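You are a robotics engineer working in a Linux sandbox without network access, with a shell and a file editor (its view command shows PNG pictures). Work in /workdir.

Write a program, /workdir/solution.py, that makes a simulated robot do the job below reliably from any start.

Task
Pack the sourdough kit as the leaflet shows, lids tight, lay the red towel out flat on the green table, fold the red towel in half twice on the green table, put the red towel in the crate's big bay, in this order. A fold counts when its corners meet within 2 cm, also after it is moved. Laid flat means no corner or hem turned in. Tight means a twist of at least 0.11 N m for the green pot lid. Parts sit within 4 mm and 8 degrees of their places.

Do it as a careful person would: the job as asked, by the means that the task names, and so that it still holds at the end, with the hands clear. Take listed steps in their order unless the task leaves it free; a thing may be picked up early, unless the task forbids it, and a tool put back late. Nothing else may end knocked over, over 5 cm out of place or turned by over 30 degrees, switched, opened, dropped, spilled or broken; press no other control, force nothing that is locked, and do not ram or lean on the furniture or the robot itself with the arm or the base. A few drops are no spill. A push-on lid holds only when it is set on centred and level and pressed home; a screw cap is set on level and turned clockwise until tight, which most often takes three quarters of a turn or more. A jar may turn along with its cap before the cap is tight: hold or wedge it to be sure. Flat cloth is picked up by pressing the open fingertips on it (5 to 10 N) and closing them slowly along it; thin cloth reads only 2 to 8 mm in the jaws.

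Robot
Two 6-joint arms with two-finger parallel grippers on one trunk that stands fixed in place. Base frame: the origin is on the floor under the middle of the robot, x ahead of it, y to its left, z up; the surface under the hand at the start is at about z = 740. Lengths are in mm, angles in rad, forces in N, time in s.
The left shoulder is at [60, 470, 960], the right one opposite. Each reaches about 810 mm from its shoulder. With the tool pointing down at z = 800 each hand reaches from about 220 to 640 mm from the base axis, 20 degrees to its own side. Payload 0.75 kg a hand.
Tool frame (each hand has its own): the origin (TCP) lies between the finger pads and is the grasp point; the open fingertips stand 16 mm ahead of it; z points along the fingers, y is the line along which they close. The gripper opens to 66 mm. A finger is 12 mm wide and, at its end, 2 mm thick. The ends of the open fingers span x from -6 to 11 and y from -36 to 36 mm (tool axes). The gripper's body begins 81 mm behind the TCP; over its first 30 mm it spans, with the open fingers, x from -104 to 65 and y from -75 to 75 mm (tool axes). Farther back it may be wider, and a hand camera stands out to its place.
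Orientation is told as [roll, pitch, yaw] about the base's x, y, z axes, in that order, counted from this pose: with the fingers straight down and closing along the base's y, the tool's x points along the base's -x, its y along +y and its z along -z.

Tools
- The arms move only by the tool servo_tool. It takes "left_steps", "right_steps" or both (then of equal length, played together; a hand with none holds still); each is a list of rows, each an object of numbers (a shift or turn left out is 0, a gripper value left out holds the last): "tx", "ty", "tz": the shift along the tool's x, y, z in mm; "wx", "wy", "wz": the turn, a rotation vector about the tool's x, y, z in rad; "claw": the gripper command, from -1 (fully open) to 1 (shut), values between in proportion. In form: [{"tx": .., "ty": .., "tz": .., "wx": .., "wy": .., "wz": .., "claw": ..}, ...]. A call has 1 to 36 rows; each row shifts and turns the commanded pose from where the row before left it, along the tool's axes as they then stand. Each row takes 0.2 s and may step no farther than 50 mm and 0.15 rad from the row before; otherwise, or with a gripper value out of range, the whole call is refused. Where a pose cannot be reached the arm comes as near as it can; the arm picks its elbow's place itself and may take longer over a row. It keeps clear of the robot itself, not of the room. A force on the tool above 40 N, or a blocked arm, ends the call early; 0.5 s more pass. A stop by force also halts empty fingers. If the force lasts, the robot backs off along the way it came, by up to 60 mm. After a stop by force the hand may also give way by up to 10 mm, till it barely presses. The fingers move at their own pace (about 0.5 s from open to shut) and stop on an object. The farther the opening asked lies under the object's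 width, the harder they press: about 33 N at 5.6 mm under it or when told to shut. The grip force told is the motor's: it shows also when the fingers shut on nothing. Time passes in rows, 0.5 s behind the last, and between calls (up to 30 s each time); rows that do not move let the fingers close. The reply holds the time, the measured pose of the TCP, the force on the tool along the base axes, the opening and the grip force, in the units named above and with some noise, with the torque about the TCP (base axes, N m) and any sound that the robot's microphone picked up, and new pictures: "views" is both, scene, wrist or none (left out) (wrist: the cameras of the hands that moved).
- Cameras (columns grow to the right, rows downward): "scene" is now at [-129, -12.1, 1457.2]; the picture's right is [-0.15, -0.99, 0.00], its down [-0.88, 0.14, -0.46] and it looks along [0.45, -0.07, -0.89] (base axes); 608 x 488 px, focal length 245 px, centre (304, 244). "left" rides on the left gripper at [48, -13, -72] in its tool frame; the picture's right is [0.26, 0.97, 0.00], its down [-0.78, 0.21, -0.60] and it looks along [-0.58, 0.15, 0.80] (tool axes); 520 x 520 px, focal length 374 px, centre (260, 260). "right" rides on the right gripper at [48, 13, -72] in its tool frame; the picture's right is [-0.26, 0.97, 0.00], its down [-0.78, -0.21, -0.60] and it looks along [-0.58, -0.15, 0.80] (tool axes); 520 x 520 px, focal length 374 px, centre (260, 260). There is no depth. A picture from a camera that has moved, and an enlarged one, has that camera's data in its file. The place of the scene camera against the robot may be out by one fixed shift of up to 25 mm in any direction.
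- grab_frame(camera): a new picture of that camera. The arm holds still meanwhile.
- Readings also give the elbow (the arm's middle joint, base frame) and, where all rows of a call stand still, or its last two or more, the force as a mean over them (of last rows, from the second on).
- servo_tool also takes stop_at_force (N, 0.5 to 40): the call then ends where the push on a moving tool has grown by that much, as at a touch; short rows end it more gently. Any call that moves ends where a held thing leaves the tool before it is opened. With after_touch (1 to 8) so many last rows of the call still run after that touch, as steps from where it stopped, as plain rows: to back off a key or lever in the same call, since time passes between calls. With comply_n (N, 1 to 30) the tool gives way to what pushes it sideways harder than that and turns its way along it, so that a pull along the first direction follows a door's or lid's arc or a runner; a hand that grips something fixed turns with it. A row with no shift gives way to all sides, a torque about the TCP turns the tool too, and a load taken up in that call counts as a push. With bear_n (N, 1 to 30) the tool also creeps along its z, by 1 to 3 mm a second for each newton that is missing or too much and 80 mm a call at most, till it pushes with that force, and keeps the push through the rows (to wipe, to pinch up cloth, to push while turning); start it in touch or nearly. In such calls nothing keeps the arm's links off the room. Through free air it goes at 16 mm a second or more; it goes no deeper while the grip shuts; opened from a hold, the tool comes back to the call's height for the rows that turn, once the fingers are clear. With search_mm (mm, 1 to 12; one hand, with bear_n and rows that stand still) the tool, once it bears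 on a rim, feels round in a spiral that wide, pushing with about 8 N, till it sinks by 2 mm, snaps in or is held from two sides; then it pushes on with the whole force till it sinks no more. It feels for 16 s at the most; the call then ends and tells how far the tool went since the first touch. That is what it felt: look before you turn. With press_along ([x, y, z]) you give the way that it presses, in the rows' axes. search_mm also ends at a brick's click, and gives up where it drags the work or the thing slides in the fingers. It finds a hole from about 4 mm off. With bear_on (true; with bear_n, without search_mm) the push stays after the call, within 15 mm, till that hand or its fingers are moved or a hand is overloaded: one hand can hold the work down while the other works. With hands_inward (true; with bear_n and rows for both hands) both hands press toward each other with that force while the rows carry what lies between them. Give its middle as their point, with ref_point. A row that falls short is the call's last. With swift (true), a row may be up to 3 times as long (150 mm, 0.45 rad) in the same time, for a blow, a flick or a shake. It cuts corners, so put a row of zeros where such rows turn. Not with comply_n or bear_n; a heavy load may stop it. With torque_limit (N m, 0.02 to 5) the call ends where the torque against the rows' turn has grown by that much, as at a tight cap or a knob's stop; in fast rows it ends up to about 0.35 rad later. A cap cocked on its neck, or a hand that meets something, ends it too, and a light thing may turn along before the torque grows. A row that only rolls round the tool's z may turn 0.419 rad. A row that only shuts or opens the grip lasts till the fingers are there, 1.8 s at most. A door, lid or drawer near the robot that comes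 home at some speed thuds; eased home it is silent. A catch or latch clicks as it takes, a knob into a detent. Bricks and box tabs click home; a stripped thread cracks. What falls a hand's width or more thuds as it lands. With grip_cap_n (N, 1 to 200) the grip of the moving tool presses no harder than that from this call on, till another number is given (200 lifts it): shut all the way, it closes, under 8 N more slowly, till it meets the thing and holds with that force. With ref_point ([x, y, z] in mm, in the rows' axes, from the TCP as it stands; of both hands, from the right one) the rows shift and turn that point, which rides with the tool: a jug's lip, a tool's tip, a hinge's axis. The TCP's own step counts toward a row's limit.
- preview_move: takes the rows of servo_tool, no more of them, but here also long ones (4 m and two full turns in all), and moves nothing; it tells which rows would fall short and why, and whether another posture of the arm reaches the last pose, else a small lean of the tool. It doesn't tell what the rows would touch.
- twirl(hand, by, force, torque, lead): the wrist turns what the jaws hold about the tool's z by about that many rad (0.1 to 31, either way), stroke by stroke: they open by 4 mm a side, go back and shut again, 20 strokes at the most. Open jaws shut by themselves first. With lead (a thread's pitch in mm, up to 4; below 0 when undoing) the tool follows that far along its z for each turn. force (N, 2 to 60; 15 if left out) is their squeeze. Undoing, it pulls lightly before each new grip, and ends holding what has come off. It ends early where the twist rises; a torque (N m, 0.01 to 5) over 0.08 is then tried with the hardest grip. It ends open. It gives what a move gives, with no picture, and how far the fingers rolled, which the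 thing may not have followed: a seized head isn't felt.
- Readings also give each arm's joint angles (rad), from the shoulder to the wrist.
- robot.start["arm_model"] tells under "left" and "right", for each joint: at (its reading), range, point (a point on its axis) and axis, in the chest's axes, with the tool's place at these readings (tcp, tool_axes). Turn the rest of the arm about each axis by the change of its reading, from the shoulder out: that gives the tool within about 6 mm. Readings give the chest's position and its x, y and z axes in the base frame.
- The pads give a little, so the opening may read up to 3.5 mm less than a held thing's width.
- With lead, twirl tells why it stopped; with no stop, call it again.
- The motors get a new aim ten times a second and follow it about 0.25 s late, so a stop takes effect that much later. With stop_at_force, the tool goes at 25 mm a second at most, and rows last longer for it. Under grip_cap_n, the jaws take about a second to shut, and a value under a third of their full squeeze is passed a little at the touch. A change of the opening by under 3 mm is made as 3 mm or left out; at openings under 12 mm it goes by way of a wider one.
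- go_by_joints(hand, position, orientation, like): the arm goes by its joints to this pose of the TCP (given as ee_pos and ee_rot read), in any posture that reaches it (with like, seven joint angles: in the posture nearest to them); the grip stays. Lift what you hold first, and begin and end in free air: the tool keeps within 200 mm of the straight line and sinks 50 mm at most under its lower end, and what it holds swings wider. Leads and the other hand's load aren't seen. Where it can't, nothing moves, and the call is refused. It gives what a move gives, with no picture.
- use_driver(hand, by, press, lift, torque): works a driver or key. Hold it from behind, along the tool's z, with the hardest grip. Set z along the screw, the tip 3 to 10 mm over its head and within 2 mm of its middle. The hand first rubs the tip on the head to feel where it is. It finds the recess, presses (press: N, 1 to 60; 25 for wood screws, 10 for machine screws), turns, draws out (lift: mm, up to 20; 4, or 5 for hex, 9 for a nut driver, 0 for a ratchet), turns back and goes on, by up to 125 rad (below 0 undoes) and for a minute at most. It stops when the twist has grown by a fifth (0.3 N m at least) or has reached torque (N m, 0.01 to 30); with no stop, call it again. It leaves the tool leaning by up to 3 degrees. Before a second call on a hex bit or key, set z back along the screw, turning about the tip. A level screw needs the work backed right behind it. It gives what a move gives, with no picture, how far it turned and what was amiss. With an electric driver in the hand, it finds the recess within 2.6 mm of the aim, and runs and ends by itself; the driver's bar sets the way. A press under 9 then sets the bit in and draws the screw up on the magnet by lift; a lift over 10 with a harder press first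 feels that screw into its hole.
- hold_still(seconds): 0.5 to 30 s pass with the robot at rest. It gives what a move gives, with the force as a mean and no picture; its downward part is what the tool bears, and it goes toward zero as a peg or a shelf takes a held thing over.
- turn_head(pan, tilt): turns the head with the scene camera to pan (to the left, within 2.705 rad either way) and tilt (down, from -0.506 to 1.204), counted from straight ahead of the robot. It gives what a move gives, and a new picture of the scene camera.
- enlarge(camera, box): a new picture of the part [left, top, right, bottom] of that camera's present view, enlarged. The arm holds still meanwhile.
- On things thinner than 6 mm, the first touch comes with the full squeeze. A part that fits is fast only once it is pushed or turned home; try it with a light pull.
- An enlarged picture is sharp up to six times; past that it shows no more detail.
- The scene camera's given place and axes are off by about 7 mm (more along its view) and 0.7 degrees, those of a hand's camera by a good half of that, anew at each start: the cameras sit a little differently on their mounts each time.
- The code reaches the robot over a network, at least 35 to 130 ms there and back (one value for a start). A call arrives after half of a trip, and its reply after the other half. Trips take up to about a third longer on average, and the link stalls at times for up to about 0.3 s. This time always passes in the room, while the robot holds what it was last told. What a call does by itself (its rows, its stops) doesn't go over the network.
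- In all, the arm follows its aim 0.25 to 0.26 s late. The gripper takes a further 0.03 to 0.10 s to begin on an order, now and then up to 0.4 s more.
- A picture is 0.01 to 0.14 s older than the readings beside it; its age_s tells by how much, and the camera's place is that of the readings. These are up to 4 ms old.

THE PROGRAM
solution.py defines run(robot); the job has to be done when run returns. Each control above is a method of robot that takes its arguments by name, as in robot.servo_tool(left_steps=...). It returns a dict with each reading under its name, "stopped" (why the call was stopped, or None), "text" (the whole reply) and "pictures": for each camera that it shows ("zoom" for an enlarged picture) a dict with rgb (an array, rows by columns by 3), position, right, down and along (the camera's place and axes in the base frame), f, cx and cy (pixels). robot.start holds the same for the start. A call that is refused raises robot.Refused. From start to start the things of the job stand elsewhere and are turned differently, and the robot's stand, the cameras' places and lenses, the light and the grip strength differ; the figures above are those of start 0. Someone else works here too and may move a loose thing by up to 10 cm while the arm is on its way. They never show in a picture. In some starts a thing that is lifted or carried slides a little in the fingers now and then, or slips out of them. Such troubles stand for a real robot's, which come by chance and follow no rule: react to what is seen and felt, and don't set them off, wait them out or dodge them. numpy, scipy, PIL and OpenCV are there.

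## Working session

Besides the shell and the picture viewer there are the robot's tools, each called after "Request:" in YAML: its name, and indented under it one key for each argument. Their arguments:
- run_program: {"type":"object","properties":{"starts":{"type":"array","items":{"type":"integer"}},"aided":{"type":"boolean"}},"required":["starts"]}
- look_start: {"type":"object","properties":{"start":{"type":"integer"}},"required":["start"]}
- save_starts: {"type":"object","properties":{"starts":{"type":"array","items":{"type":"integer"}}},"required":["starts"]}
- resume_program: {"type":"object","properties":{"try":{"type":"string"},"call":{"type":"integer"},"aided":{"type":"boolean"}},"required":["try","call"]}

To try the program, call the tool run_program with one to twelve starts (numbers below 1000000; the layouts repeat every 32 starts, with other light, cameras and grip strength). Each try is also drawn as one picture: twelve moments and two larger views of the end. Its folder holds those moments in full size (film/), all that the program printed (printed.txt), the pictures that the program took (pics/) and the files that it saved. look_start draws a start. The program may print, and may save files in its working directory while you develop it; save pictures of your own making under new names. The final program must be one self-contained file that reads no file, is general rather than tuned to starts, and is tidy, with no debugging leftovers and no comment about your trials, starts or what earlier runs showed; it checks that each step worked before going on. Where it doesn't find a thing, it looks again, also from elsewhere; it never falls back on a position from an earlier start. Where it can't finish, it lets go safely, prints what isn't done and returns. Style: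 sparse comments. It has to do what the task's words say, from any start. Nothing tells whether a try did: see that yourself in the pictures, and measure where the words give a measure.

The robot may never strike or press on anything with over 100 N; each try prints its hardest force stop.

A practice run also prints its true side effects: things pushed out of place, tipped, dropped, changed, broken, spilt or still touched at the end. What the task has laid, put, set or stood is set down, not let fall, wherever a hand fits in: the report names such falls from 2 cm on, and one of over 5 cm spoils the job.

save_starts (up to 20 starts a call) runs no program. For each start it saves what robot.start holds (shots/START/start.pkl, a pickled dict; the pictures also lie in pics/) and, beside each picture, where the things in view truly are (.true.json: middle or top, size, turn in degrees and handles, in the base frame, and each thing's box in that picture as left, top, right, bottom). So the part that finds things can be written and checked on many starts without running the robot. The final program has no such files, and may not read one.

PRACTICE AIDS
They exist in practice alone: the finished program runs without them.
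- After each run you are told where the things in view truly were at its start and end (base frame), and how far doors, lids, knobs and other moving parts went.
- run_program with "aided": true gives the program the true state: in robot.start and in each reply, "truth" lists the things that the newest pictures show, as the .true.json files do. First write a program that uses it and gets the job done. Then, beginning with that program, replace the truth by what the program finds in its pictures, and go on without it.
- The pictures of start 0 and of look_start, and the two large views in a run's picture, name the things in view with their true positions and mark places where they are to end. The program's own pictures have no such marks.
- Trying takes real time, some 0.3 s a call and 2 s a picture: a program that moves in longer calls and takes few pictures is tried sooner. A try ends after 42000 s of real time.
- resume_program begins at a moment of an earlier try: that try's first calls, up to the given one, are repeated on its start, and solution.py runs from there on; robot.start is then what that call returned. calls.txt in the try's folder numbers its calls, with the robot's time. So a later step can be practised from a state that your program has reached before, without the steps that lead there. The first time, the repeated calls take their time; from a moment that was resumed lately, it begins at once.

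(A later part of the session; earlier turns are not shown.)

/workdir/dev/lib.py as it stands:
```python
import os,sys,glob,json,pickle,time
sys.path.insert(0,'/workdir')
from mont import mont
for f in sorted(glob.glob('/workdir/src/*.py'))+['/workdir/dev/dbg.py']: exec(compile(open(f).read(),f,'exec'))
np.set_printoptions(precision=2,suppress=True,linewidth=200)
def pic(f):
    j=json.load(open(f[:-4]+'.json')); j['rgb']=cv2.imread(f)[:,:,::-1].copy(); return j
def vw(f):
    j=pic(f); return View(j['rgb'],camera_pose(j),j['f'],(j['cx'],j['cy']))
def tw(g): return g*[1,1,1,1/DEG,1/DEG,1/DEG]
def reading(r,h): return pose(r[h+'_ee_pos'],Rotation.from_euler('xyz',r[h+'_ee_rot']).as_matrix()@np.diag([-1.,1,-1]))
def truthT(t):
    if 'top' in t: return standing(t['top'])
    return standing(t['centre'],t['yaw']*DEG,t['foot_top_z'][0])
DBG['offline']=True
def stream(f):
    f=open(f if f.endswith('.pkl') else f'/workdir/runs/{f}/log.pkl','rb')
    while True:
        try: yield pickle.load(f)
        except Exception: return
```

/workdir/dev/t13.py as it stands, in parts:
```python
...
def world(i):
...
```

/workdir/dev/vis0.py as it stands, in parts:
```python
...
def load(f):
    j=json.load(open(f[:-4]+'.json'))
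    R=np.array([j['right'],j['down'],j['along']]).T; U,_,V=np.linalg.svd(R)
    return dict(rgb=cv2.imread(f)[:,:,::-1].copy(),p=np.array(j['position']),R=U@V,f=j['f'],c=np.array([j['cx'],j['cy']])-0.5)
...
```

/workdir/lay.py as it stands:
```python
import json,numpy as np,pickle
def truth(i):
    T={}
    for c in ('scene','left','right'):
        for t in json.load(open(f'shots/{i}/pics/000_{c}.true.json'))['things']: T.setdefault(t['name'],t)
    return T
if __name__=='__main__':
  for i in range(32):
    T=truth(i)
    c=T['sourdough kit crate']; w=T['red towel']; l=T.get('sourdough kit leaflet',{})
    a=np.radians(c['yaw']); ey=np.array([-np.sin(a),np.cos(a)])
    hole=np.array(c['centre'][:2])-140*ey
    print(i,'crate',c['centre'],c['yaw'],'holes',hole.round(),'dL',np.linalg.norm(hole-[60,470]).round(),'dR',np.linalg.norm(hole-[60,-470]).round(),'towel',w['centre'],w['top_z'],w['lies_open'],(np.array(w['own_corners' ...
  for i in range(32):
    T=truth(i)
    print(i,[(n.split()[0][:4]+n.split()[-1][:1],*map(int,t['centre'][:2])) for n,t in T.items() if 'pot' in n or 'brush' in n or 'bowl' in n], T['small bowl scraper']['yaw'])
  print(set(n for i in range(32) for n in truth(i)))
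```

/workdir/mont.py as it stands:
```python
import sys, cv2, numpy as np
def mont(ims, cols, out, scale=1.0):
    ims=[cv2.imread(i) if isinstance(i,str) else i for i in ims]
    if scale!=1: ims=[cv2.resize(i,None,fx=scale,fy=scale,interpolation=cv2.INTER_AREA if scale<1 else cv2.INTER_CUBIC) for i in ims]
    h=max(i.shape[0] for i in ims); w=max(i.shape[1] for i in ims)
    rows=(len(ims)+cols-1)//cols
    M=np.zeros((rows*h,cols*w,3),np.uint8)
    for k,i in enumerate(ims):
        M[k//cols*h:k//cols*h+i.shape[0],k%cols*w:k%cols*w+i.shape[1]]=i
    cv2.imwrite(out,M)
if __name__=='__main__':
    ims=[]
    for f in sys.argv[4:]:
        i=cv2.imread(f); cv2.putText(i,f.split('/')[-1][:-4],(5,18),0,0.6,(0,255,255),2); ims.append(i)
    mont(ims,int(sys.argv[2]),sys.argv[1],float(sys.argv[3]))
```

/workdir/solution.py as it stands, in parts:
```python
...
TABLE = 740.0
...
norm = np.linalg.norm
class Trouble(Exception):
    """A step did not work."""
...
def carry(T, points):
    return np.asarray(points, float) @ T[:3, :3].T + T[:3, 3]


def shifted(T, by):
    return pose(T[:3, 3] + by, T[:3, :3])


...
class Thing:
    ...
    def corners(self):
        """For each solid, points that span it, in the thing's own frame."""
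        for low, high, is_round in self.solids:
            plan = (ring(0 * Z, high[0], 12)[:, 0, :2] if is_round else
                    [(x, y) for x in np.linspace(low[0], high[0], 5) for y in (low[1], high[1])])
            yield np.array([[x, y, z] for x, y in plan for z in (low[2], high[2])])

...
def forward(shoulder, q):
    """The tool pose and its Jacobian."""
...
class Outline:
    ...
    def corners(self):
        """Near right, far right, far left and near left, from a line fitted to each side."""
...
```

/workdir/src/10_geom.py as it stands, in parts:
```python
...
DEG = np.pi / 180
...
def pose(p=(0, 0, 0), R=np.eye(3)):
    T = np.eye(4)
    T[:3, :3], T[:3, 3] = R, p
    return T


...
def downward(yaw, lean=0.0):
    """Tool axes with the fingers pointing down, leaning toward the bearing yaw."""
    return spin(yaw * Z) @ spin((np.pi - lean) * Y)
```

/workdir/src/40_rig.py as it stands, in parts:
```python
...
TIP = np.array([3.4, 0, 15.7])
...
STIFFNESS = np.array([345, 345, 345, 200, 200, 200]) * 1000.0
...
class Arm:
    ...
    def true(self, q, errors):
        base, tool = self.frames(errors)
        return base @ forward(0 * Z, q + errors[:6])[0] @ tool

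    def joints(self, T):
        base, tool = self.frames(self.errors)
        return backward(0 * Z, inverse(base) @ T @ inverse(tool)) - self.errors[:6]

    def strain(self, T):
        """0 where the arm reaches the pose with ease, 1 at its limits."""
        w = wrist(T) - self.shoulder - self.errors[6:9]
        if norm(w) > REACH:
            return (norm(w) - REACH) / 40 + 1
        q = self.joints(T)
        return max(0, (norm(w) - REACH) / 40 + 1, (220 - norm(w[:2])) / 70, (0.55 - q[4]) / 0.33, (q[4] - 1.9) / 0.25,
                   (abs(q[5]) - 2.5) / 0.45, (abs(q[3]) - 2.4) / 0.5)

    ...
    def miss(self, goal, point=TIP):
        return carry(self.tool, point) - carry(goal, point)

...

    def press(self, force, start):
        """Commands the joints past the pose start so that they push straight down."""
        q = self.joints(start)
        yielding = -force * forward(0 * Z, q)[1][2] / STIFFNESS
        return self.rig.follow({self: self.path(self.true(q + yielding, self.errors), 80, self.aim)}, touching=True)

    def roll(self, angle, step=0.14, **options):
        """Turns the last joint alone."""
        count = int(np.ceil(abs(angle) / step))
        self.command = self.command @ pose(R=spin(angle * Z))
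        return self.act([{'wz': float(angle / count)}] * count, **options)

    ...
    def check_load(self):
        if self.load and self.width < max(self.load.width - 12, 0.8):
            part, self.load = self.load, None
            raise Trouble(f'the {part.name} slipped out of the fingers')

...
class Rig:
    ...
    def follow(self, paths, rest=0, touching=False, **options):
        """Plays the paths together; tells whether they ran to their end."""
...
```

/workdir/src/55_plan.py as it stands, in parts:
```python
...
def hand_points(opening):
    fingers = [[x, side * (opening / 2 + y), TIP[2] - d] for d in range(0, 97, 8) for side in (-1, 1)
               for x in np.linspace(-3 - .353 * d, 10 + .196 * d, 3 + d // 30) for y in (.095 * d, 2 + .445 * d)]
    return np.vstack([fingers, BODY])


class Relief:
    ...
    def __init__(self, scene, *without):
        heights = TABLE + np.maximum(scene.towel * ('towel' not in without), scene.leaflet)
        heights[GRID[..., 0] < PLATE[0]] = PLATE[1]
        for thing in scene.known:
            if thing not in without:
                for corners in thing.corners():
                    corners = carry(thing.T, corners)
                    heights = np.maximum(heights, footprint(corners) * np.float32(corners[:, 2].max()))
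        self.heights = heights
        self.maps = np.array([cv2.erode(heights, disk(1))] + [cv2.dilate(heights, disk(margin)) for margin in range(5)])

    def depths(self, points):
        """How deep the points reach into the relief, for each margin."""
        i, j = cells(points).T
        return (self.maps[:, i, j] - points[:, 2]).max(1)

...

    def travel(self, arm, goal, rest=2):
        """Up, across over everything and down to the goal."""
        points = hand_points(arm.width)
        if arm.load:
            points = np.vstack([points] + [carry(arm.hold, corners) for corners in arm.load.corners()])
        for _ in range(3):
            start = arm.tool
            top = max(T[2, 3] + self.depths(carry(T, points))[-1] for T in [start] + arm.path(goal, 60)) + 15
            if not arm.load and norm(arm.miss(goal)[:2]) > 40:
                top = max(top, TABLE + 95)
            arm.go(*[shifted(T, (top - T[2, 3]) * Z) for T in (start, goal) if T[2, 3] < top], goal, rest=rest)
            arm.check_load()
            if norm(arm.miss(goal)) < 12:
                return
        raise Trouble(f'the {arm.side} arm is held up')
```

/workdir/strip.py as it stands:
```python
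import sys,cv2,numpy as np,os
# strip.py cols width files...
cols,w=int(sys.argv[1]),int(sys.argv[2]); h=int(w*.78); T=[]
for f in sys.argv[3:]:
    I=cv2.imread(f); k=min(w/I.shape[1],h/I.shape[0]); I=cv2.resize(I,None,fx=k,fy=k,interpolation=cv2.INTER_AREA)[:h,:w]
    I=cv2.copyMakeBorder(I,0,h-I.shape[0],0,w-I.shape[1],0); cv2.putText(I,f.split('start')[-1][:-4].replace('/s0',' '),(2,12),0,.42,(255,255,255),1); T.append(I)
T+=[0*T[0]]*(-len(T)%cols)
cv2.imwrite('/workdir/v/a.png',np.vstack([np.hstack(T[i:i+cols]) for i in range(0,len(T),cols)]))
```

View /workdir/v/a.png

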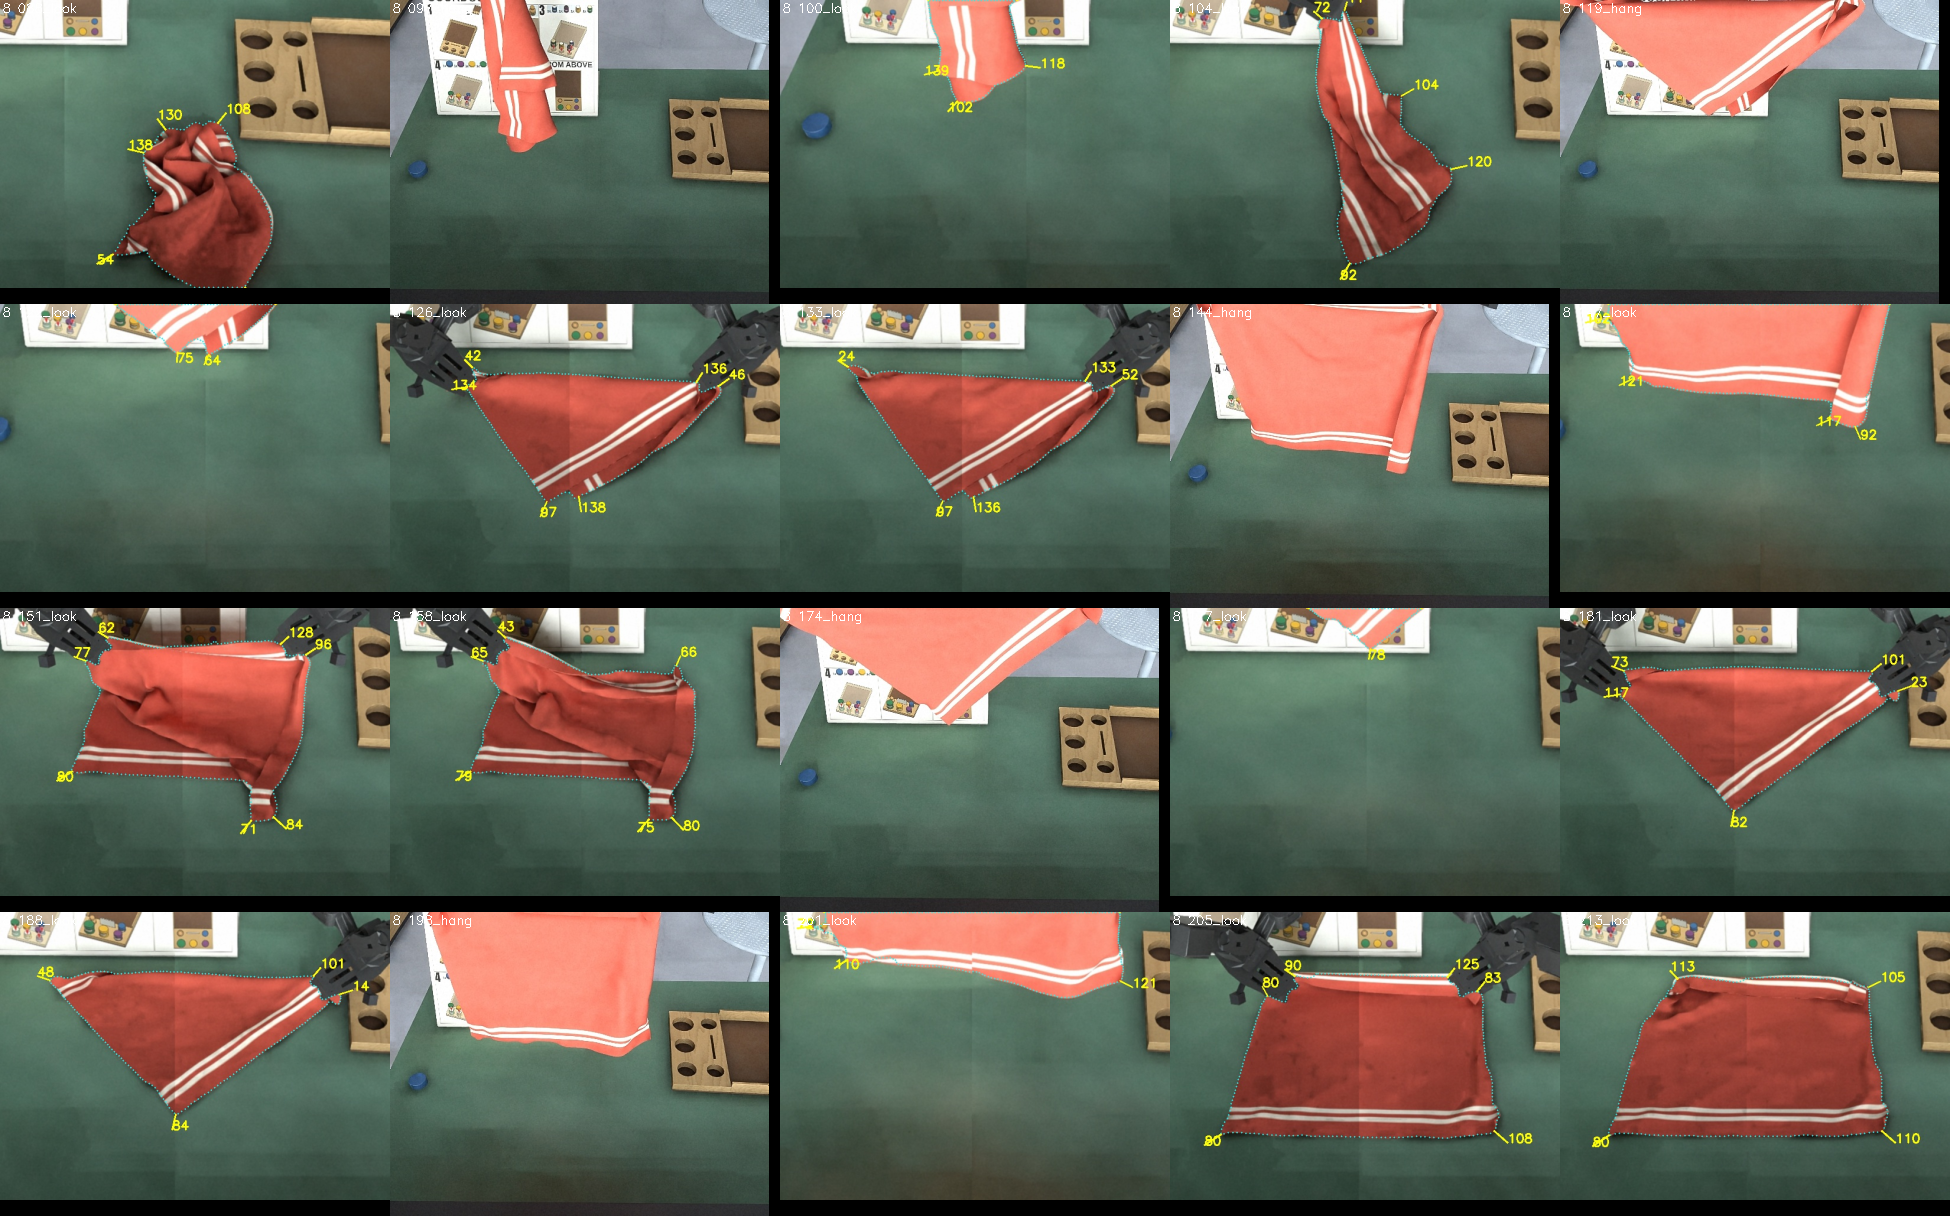

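```bash
cd /workdir && ls runs/017_start22/s*.jpg | wc -l; ls runs/018_start22/s*.jpg | xargs -n1 basename | tr '\n' ' '; echo; ls runs/020_start4/s*.jpg | xargs -n1 basename | tr '\n' ' '; echo; cat dev/x5.py dev/x6.py; python3 strip.py 5 390 $(ls runs/018_start22/s*.jpg | head -25)
```

```text
5
s0020_unpinched.jpg s0021_unpinched_left.jpg s0022_unpinched_right.jpg s0027_look.jpg s0028_flat.jpg s0042_mid.jpg s0043_mid_left.jpg s0046_hang1.jpg s0047_hang1_left.jpg s0050_laid1.jpg s0051_laid1_left.jpg s0058_look.jpg s0059_fold1.jpg s0068_half.jpg s0069_half_left.jpg s0072_hang2.jpg s0073_hang2_left.jpg s0076_laid2.jpg s0077_laid2_left.jpg s0083_look.jpg s0084_fold2.jpg 
s0003_look.jpg s0007_down.jpg s0009_w27.jpg s0011_w14.jpg s0013_w2.jpg s0015_up.jpg s0019_after.jpg s0023_look.jpg s0029_up.jpg s0033_after.jpg s0037_look.jpg s0043_up.jpg s0047_after.jpg s0051_look.jpg s0057_up.jpg s0061_after.jpg s0065_look.jpg s0071_up.jpg s0075_after.jpg s0079_look.jpg s0083_down.jpg s0085_w35.jpg s0087_w19.jpg s0089_w2.jpg s0091_up.jpg s0095_after.jpg s0099_look.jpg s0103_down.jpg s0105_w26.jpg s0107_w15.jpg s0109_w2.jpg s0111_up.jpg s0115_after.jpg s0119_look.jpg s0125_up.jpg s0129_after.jpg 
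def box(f):
    o = f.look(); c = o.corners(); m = c.mean(0)
    c = c[np.argsort([(bearing(p - m)) for p in c])]  # near right, far right, far left, near left
    log('  box', np.int32(c[:, :2]).tolist()); return c
def unpinch(f, arms, force=6, gape=GAPE):
    for arm in arms:
        T = shifted(arm.tool, (TABLE + 2 - carry(arm.tool, TIP)[2]) * Z); arm.aim = arm.tool; arm.press(force, T)
    for arm in arms:
        arm.grip(gape, 5); f.yaws.pop(arm, None)
    snap(f.rig, 'unpinched', [a.side for a in arms])
    f.rig.go({arm: shifted(arm.tool, 50 * Z) for arm in arms}, speed=100)
    f.rig.park(arms)
def drop(f, arms, way):
    for arm in arms:
        arm.grip(22, 2); f.yaws.pop(arm, None)
    f.rig.go({arm: shifted(arm.tool, 14 * way + 8 * Z) for arm in arms}, {arm: shifted(arm.tool, 30 * way + 50 * Z) for arm in arms}, speed=100)
    f.rig.park(arms)
def run(robot):
    rig, s, _ = restore(robot)
    f = Folder(rig, s); L, R = rig.arms; log(f.origin, s.crate.T)
    for arm, p, yaw in ((L, (446, 213, 742), -45), (R, (400, -125, 742), 45)):
        f.pinch(arm, np.array(p, float), yaw * DEG)
    f.move(f.both(100, 168, 200), f.both(250, 172, 350), f.both(350, 172, 340), rest=2)
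    f.move(*[f.both(x, 172, z) for x, z in [(350, 300), (230, 240), (20, 40), (5, 10)]], speed=160)
    unpinch(f, [L, R])
    c = box(f); snap(rig, 'flat'); checkpoint(s, 'flat')
    a, b = (c[2] + c[3]) / 2, (c[0] + c[1]) / 2; u = unit(a - b); half = norm(a - b) / 2 - 22
    f.pinch(L, a - 22 * u, bearing(-u)); f.pinch(R, b + 22 * u, bearing(u))
    snap(rig, 'mid', ['left'])
    f.move(f.both(135, half, 100), f.both(170, half, 180), f.both(260, half, 170), rest=2); snap(rig, 'hang1', ['left'])
    f.move(*[f.both(x, half, z) for x, z in [(250, 145), (120, 85), (40, 20), (20, 8)]], speed=160); snap(rig, 'laid1', ['left'])
    drop(f, [L, R], -X)
    c = box(f); snap(rig, 'fold1'); checkpoint(s, 'fold1')
    m = c.mean(0); u = unit(c[2] + c[3] - c[0] - c[1])
    f.pinch(L, m, bearing(u) - np.pi / 2); p = f.place(L) * (1, 1, 0)
    f.move({L: p + 120 * Z}, rest=2); snap(rig, 'half', ['left'])
    f.move({L: p + 230 * Z}, {L: p - 40 * u + 220 * Z}, rest=2); snap(rig, 'hang2', ['left'])
    f.move(*[{L: p + x * u + z * Z} for x, z in [(-35, 195), (95, 135), (220, 20), (240, 10)]], speed=160); snap(rig, 'laid2', ['left'])
    drop(f, [L], u)
    c = box(f); snap(rig, 'fold2'); checkpoint(s, 'fold2')
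def cam(rig, arm, tag):
    cv2.imwrite(f"s{DBG['n']:04d}_{tag}.jpg", np.asarray(rig.call('grab_frame', camera=arm.side)['pictures'][arm.side]['rgb'])[40:320, 80:440, ::-1])
def run(robot):
    rig, s, _ = restore(robot)
    f = Folder(rig, s); L, R = rig.arms; arm = R
    for inset, turn, gape, force, steps, watch in ((28, 0, 38, 9, 6, 1), (28, 0, 38, 4, 6, 0), (28, 0, 38, 16, 6, 0), (28, 0, 38, 9, 16, 0), (38, 0, 38, 9, 6, 0), (38, 0, 52, 9, 6, 1), (28, 90, 38, 9, 6, 1), (30, 90, 52, 9, 6, 0)):
        tip = f.look().extreme(-X)
        cost, yaw, T = f.pinching(arm, tip.point - inset * tip.out, bearing(tip.out) + turn * DEG, 0)
        arm.grip(gape)
        Relief(s, 'towel').travel(arm, shifted(T, 45 * Z), 1)
        arm.go(shifted(T, 10 * Z), speed=70); arm.aim = arm.tool; arm.press(force, T)
        log('down', arm.miss(T), rig.reply['right_ft_force'], rig.reply['right_ft_torque'], 'roll %.2f' % (arm.tool[2, 1] / DEG))
        if watch:
            cam(rig, arm, 'down')
            for w in (gape * .7, gape * .4, 0):
                arm.grip(w, 2); cam(rig, arm, 'w%.0f' % arm.width)
        else: arm.grip(0, steps)
        w = arm.width
        arm.go(shifted(T, 12 * Z), speed=60); cam(rig, arm, 'up')
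        log('RESULT', inset, turn, gape, force, steps, w, arm.width)
        arm.aim = arm.tool; arm.press(6, T); arm.grip(gape, 4)
        arm.go(shifted(T, 30 * Z), speed=60); cam(rig, arm, 'after')
        rig.park([arm])
```

View /workdir/v/a.png

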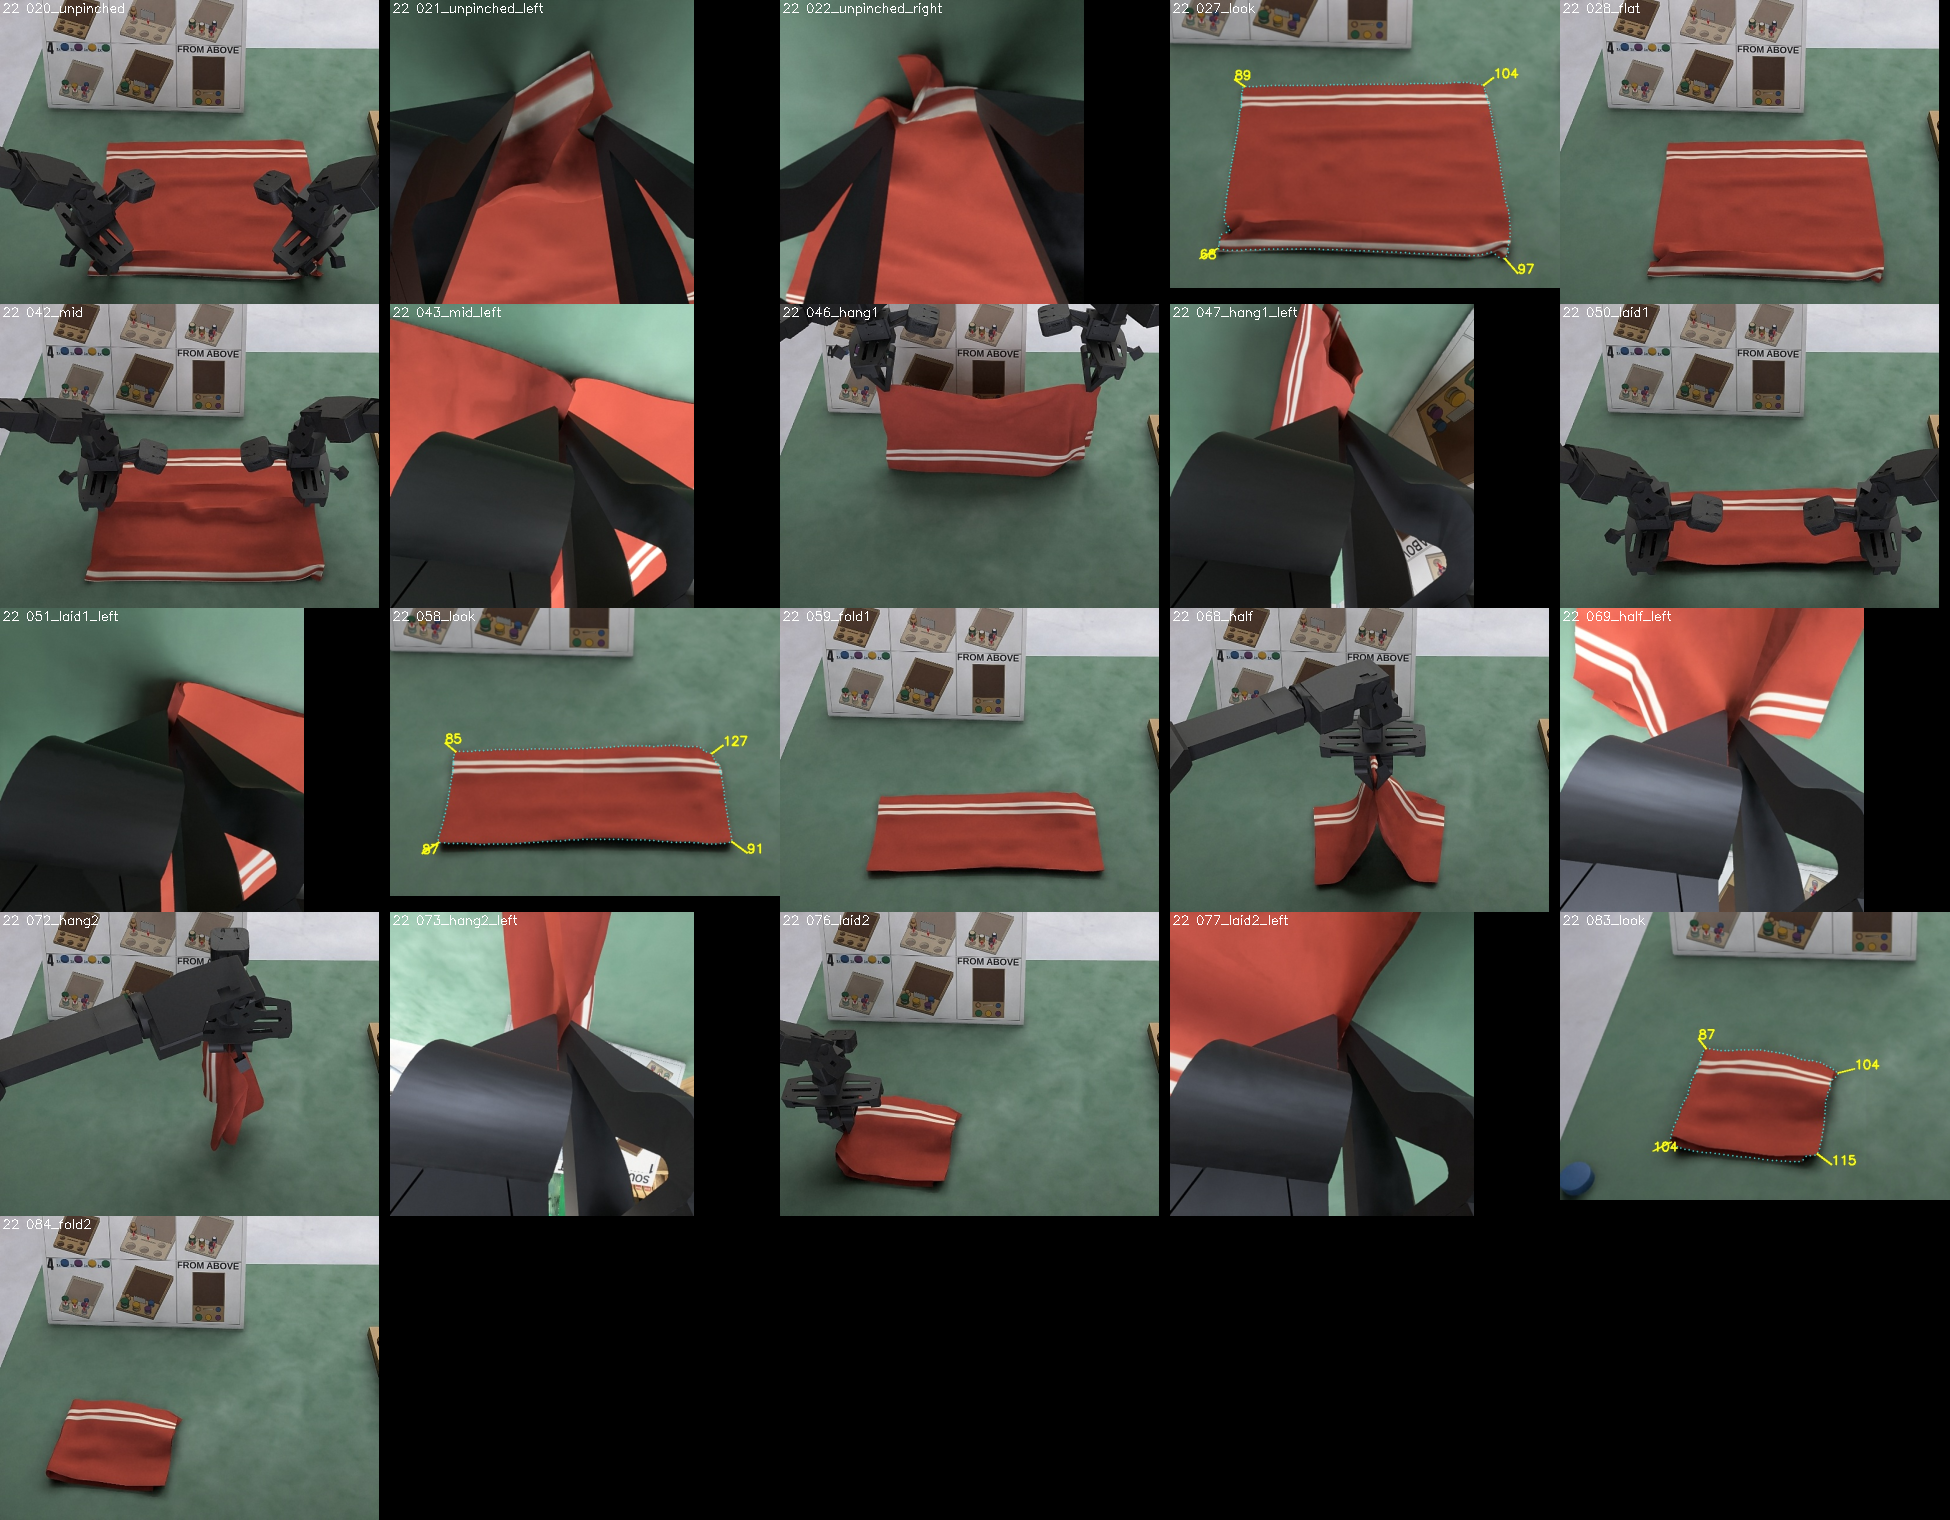

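```bash
cd /workdir && cat > dev/t20.py <<'E'
exec(open('/workdir/dev/lib.py').read())
for d in sys.argv[1:]:
    print('==',d)
    for n,(name,k,r,t) in enumerate(stream(d),1):
        if name in('grab_frame','enlarge') and 76<n<150:
            T={x['name']:x for x in r.get('truth') or []}
            w=T.get('red towel')
            print(n,name,k.get('camera'),len(T),w and (np.int32(w['own_corners'])[0].tolist(),w['centre'],w['lies_open']), '%.0f'%t)
E
python3 dev/t20.py 019_start0 019_start2 | head -70; tail -5 runs/019_start0/printed.txt; ls runs/019_start0/pics | head
```

```text
== 019_start0
79 enlarge scene 0 None 312
80 enlarge scene 0 None 312
89 enlarge scene 0 None 401
90 grab_frame scene 0 None 402
91 enlarge scene 0 None 404
92 enlarge scene 0 None 405
95 enlarge scene 0 None 455
96 enlarge scene 0 None 456
116 enlarge scene 0 None 689
117 grab_frame scene 0 None 691
118 enlarge scene 0 None 692
119 enlarge scene 0 None 693
122 enlarge scene 0 None 747
123 enlarge scene 0 None 748
129 enlarge scene 0 None 829
130 enlarge scene 0 None 830
144 enlarge scene 0 None 963
145 grab_frame scene 0 None 965
146 enlarge scene 0 None 966
147 enlarge scene 0 None 967
== 019_start2
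81 grab_frame right 15 ([470, 22, 741], [410.0, -37.0, 758.0], 0.29) 314
94 enlarge scene 15 ([470, 22, 741], [410.0, -37.0, 758.0], 0.29) 345
95 enlarge scene 15 ([470, 22, 741], [410.0, -37.0, 758.0], 0.29) 346
96 enlarge scene 15 ([470, 22, 741], [410.0, -37.0, 758.0], 0.29) 346
97 enlarge scene 15 ([470, 22, 741], [410.0, -37.0, 758.0], 0.29) 347
98 enlarge scene 15 ([470, 22, 741], [410.0, -37.0, 758.0], 0.29) 348
99 enlarge scene 15 ([470, 22, 741], [410.0, -37.0, 758.0], 0.29) 349
100 enlarge scene 15 ([470, 22, 741], [410.0, -37.0, 758.0], 0.29) 350
101 enlarge scene 15 ([470, 22, 741], [410.0, -37.0, 758.0], 0.29) 351
110 enlarge scene 14 ([447, 158, 962], [463.0, 121.0, 1069.0], 0.15) 438
111 grab_frame scene 13 ([443, 163, 963], [464.0, 122.0, 1069.0], 0.15) 439
112 enlarge scene 13 ([439, 164, 964], [462.0, 123.0, 1069.0], 0.15) 441
113 enlarge scene 13 ([436, 164, 964], [460.0, 123.0, 1069.0], 0.15) 442
116 enlarge scene 15 ([432, 86, 741], [452.0, 36.0, 772.0], 0.33) 489
117 enlarge scene 15 ([432, 86, 741], [452.0, 36.0, 772.0], 0.33) 491
131 enlarge scene 13 ([490, 50, 951], [458.0, 63.0, 1127.0], 0.22) 625
132 grab_frame scene 13 ([487, 50, 951], [457.0, 63.0, 1127.0], 0.22) 626
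133 enlarge scene 13 ([476, 50, 951], [457.0, 63.0, 1127.0], 0.21) 628
134 enlarge scene 13 ([470, 50, 952], [456.0, 63.0, 1127.0], 0.22) 629
137 enlarge scene 15 ([377, 54, 741], [536.0, 65.0, 750.0], 0.46) 689
138 enlarge scene 15 ([377, 54, 741], [536.0, 65.0, 750.0], 0.46) 690
144 enlarge scene 14 ([376, 46, 741], [539.0, 50.0, 745.0], 0.49) 771
145 enlarge scene 14 ([376, 46, 741], [539.0, 50.0, 745.0], 0.49) 773
000_left.json
000_left.png
000_right.json
000_right.png
000_scene.json
000_scene.png
002_scene.json
002_scene.png
004_scene.json
004_scene.png
```

```bash
cd /workdir && cat > dev/t20.py <<'E'
exec(open('/workdir/dev/lib.py').read())
for d in sys.argv[1:]:
    last=None; out=[]
    for n,(name,k,r,t) in enumerate(stream(d),1):
        if name in('grab_frame','enlarge'):
            has=bool(r.get('truth'))
            if has!=last: out.append((n,name,has,r.get('truth') if not has else '', r.get('text','')[-200:] if not has else ''))
            last=has
    print(d,out,'real %.0f'%t, n)
E
python3 dev/t20.py 019_start{0,1,2,4,5,8,10,22}; sed -n 1,200p runs/019_start0/out.txt | grep -n -v -e sight -e find | head -20 | cut -c1-200; nproc; free -g
```

```text
019_start0 [(4, 'grab_frame', True, '', ''), (79, 'enlarge', False, [], '4.25 times; it has an f, cx and cy of its own')] real 1730 225
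019_start1 [(4, 'grab_frame', True, '', '')] real 1590 234
019_start2 [(4, 'grab_frame', True, '', '')] real 2466 297
019_start4 [(4, 'grab_frame', True, '', ''), (75, 'grab_frame', False, [], 'taken'), (104, 'grab_frame', True, '', '')] real 2220 259
019_start5 [(4, 'grab_frame', True, '', ''), (93, 'enlarge', False, [], '3.64 times; it has an f, cx and cy of its own')] real 1607 249
019_start8 [(4, 'grab_frame', True, '', '')] real 2503 278
019_start10 [(4, 'grab_frame', True, '', '')] real 1935 237
019_start22 [(4, 'grab_frame', True, '', '')] real 1468 207
11:10 6s gauge [ 9.1 10.2  0. ]
12:22 23s   mount left 0.95 [-0.5 -3.   2.2 -0.1 -0.3  0.2]
13:22 23s   mount right 0.95 [ 3.5 -2.9  0.1  0.2 -0.  -0. ]
22:29 44s   ! servo_tool {'heard': 'thud, thud'}
23:35 54s   ! servo_tool {'heard': 'thud, thud'}
24:41 66s   ! servo_tool {'heard': 'thud, thud'}
25:47 78s   ! servo_tool {'heard': 'thud, thud'}
26:53 89s   ! servo_tool {'heard': 'thud'}
27:59 100s   ! servo_tool {'heard': 'thud'}
28:65 114s   ! servo_tool {'heard': 'thud'}
29:71 130s   ! servo_tool {'heard': 'thud'}
30:77 144s   ! servo_tool {'heard': 'thud'}
31:78 147s CHECKPOINT clear
32:78 147s origin [295.   65.9 740. ] (45, 30, 0, 0)
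33:80 147s   look area 0.303 [([550, 23], 122), ([503, 52], 137), ([362, 105], 65), ([285, -38], 116), ([373, -112], 139), ([445, -92], 138), ([496, -102], 95), ([541, -85], 115)]
34:80 147s   CLOTH  [[471, 8, 741], [531, -96, 743], [353, -21, 748], [348, 95, 752]] 0.26 801.0 {}
35:80 147s flaw 46.2 [192.6 211.5 146.5 221.4]
36:85 159s pinch left [364.3  77.8 742. ] yaw -87 lean 0 [-1.4 -0.2  2.3] 7.9 [-3.3, 1.5, 16.3]
37:87 162s   moved True [('left', array([ 2.2,  2.8, -0.7]), 7.6, 19, [5.2, -6.2, -3.6])]
38:88 166s   moved True [('left', array([-1.3, -3.7, -1.1]), 7.6, 51, [-5.7, 5.7, -9.3])]
2
               total        used        free      shared  buff/cache   available
Mem:               3           0           3           0           0           3
Swap:              0           0           0
```

```bash
cd /workdir && cp solution.py runs/019.py 2>/dev/null; python3 - <<'E'
import re
p='src/55_plan.py'; s=open(p).read()
a=s.index("    def travel(")
s=s[:a]+'''    def route(self, arm, goal):
        """Up, across over everything and down to the goal."""
        points, path = hand_points(arm.width), [arm.tool]
        if arm.load:
            points = np.vstack([points] + [carry(arm.hold, corners) for corners in arm.load.corners()])
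        top = max(T[2, 3] + self.depths(carry(T, points))[-1] for T in path + arm.path(goal, 60)) + 15
        if not arm.load and norm(arm.miss(goal)[:2]) > 40:
            top = max(top, TABLE + 95)
        for T in [shifted(T, (top - T[2, 3]) * Z) for T in (arm.tool, goal) if T[2, 3] < top] + [goal]:
            path += arm.path(T, start=path[-1])
        return path[1:]

    def travel(self, goals, rest=2):
        for _ in range(3):
            self.rig.follow({arm: self.route(arm, goal) for arm, goal in goals.items()}, rest)
            for arm in goals:
                arm.check_load()
            if all(norm(arm.miss(goal)) < 12 for arm, goal in goals.items()):
                return
        raise Trouble('an arm is held up')
'''
s=s.replace("        self.heights = heights\n","        self.rig, self.heights = scene.rig, heights\n")
open(p,'w').write(s)
p='src/60_kit.py'; s=open(p).read()
s,n=re.subn(r"\.travel\((arm|left|right), (.*)\)\n",r".travel({\1: \2})\n",s); print(n)
open(p,'w').write(s)
p='src/40_rig.py'; s=open(p).read()
a=s.index("    def press(self"); b=s.index("    def roll(")
s=s[:a]+'''    def pressing(self, force, start):
        """The command, past the pose start, under which the joints push straight down."""
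        q = self.joints(start)
        return self.true(q - force * forward(0 * Z, q)[1][2] / STIFFNESS, self.errors)

    def press(self, force, start):
        return self.rig.follow({self: self.path(self.pressing(force, start), 80, self.aim)}, touching=True)

'''+s[b:]
open(p,'w').write(s)
E
grep -n "travel" src/*.py | cut -c1-170; python3 -c "
import pickle;s=pickle.load(open('/workdir/shots/0/start.pkl','rb'));print(s['arm_model']['left']['range'])"
```

```text
6
src/55_plan.py:64:    def travel(self, goals, rest=2):
src/60_kit.py:100:            Relief(self.scene).travel({arm: shifted(T, rise * Z)})
src/60_kit.py:145:        relief.travel({arm: shifted(T, 16 * Z)})
src/60_kit.py:167:                Relief(self.scene, part).travel({arm: shifted(T, height * Z)})
src/60_kit.py:263:        relief.travel({left: min((place @ turn @ inverse(left.hold) for turn in (pose(), HALF_TURN)), key=lambda T: T[1, 2])})
src/60_kit.py:267:        relief.travel({right: T @ pose(-70 * Z)})
src/60_kit.py:346:        Relief(scene).travel({arm: shifted(path[0], 40 * Z)})
src/70_towel.py:132:        Relief(self.scene, 'towel').travel(arm, shifted(T, 45 * Z), 1)
[[-3.05433, 3.05433], [-1.81514, 1.22173], [0.0, 0.0], [0.03491, 3.10669], [-3.05433, 3.05433], [-1.8326, 2.19911], [-3.05433, 3.05433]]
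```

View /workdir/start0/pics/000_scene.png

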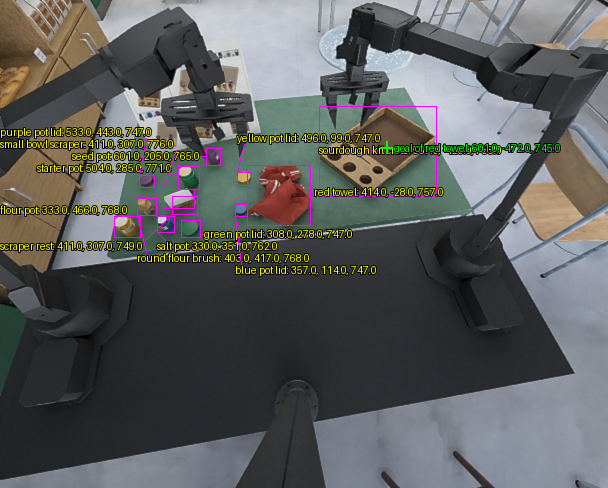

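```bash
cd /workdir && python3 - <<'E'
p='src/40_rig.py'; s=open(p).read()
s=s.replace("(abs(q[5]) - 2.5) / 0.45, (abs(q[3]) - 2.4) / 0.5)","(abs(q[5]) - 2.5) / 0.45, (abs(q[3]) - 2.4) / 0.5, (q[1] - 1.1) / 0.11)")
open(p,'w').write(s)
E
cat > dev/t21.py <<'E'
exec(open('/workdir/dev/t13.py').read().split("if __name__")[0])
rig,s,p=world(0); a=rig.left
for r in (560,580,590,600,620,650,680,720,760):
  out=[]
  for lean in (0,10,20,30,40,50,60):
    R=downward(0,lean*DEG); T=pose(a.shoulder*(1,1,0)+[r,0,742]-R@TIP,R)
    out.append('%.2f/%.2f'%(a.joints(T)[1],a.strain(T)))
  print(r,*out)
E
python3 dev/t21.py; grep -h "its end" runs/*/out.txt | cut -c1-260 | head
```

```text
560 1.01/0.04 0.87/0.00 0.78/0.00 0.73/0.89 0.72/1.53 0.74/1.48 0.79/1.48
580 1.11/0.54 0.94/0.00 0.84/0.00 0.78/0.73 0.76/1.64 0.77/1.48 0.82/1.48
590 1.18/0.79 0.98/0.00 0.87/0.00 0.80/0.64 0.78/1.56 0.79/1.48 0.84/1.48
600 1.29/1.04 1.02/0.10 0.90/0.00 0.83/0.55 0.80/1.47 0.81/1.48 0.85/1.48
620 1.37/1.54 1.13/0.60 0.97/0.00 0.89/0.36 0.85/1.29 0.85/1.48 0.89/1.48
650 1.37/2.29 1.38/1.35 1.11/0.44 0.99/0.03 0.93/1.00 0.92/1.48 0.95/1.48
680 1.37/3.04 1.38/2.10 1.39/1.19 1.12/0.35 1.03/0.67 1.00/1.62 1.01/1.48
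720 1.37/4.04 1.38/3.10 1.39/2.19 1.42/1.35 1.21/1.00 1.14/1.13 1.13/1.48
760 1.37/5.04 1.38/4.10 1.39/3.19 1.42/2.35 1.45/1.61 1.39/1.00 1.30/1.82
652 768s   ! servo_tool {'right hand out of reach, approached as far as the arm can': 'row 1 (row 1: joint 2 at its end (1 is at the shoulder); short by 6.0 mm and 0.0 rad)', 'stops so far': '1, the hardest at 40 N'}
667 787s   ! servo_tool {'right hand out of reach, approached as far as the arm can': 'row 1 (row 1: joint 2 at its end (1 is at the shoulder); short by 6.0 mm and 0.0 rad)', 'stops so far': '1, the hardest at 40 N'}
```

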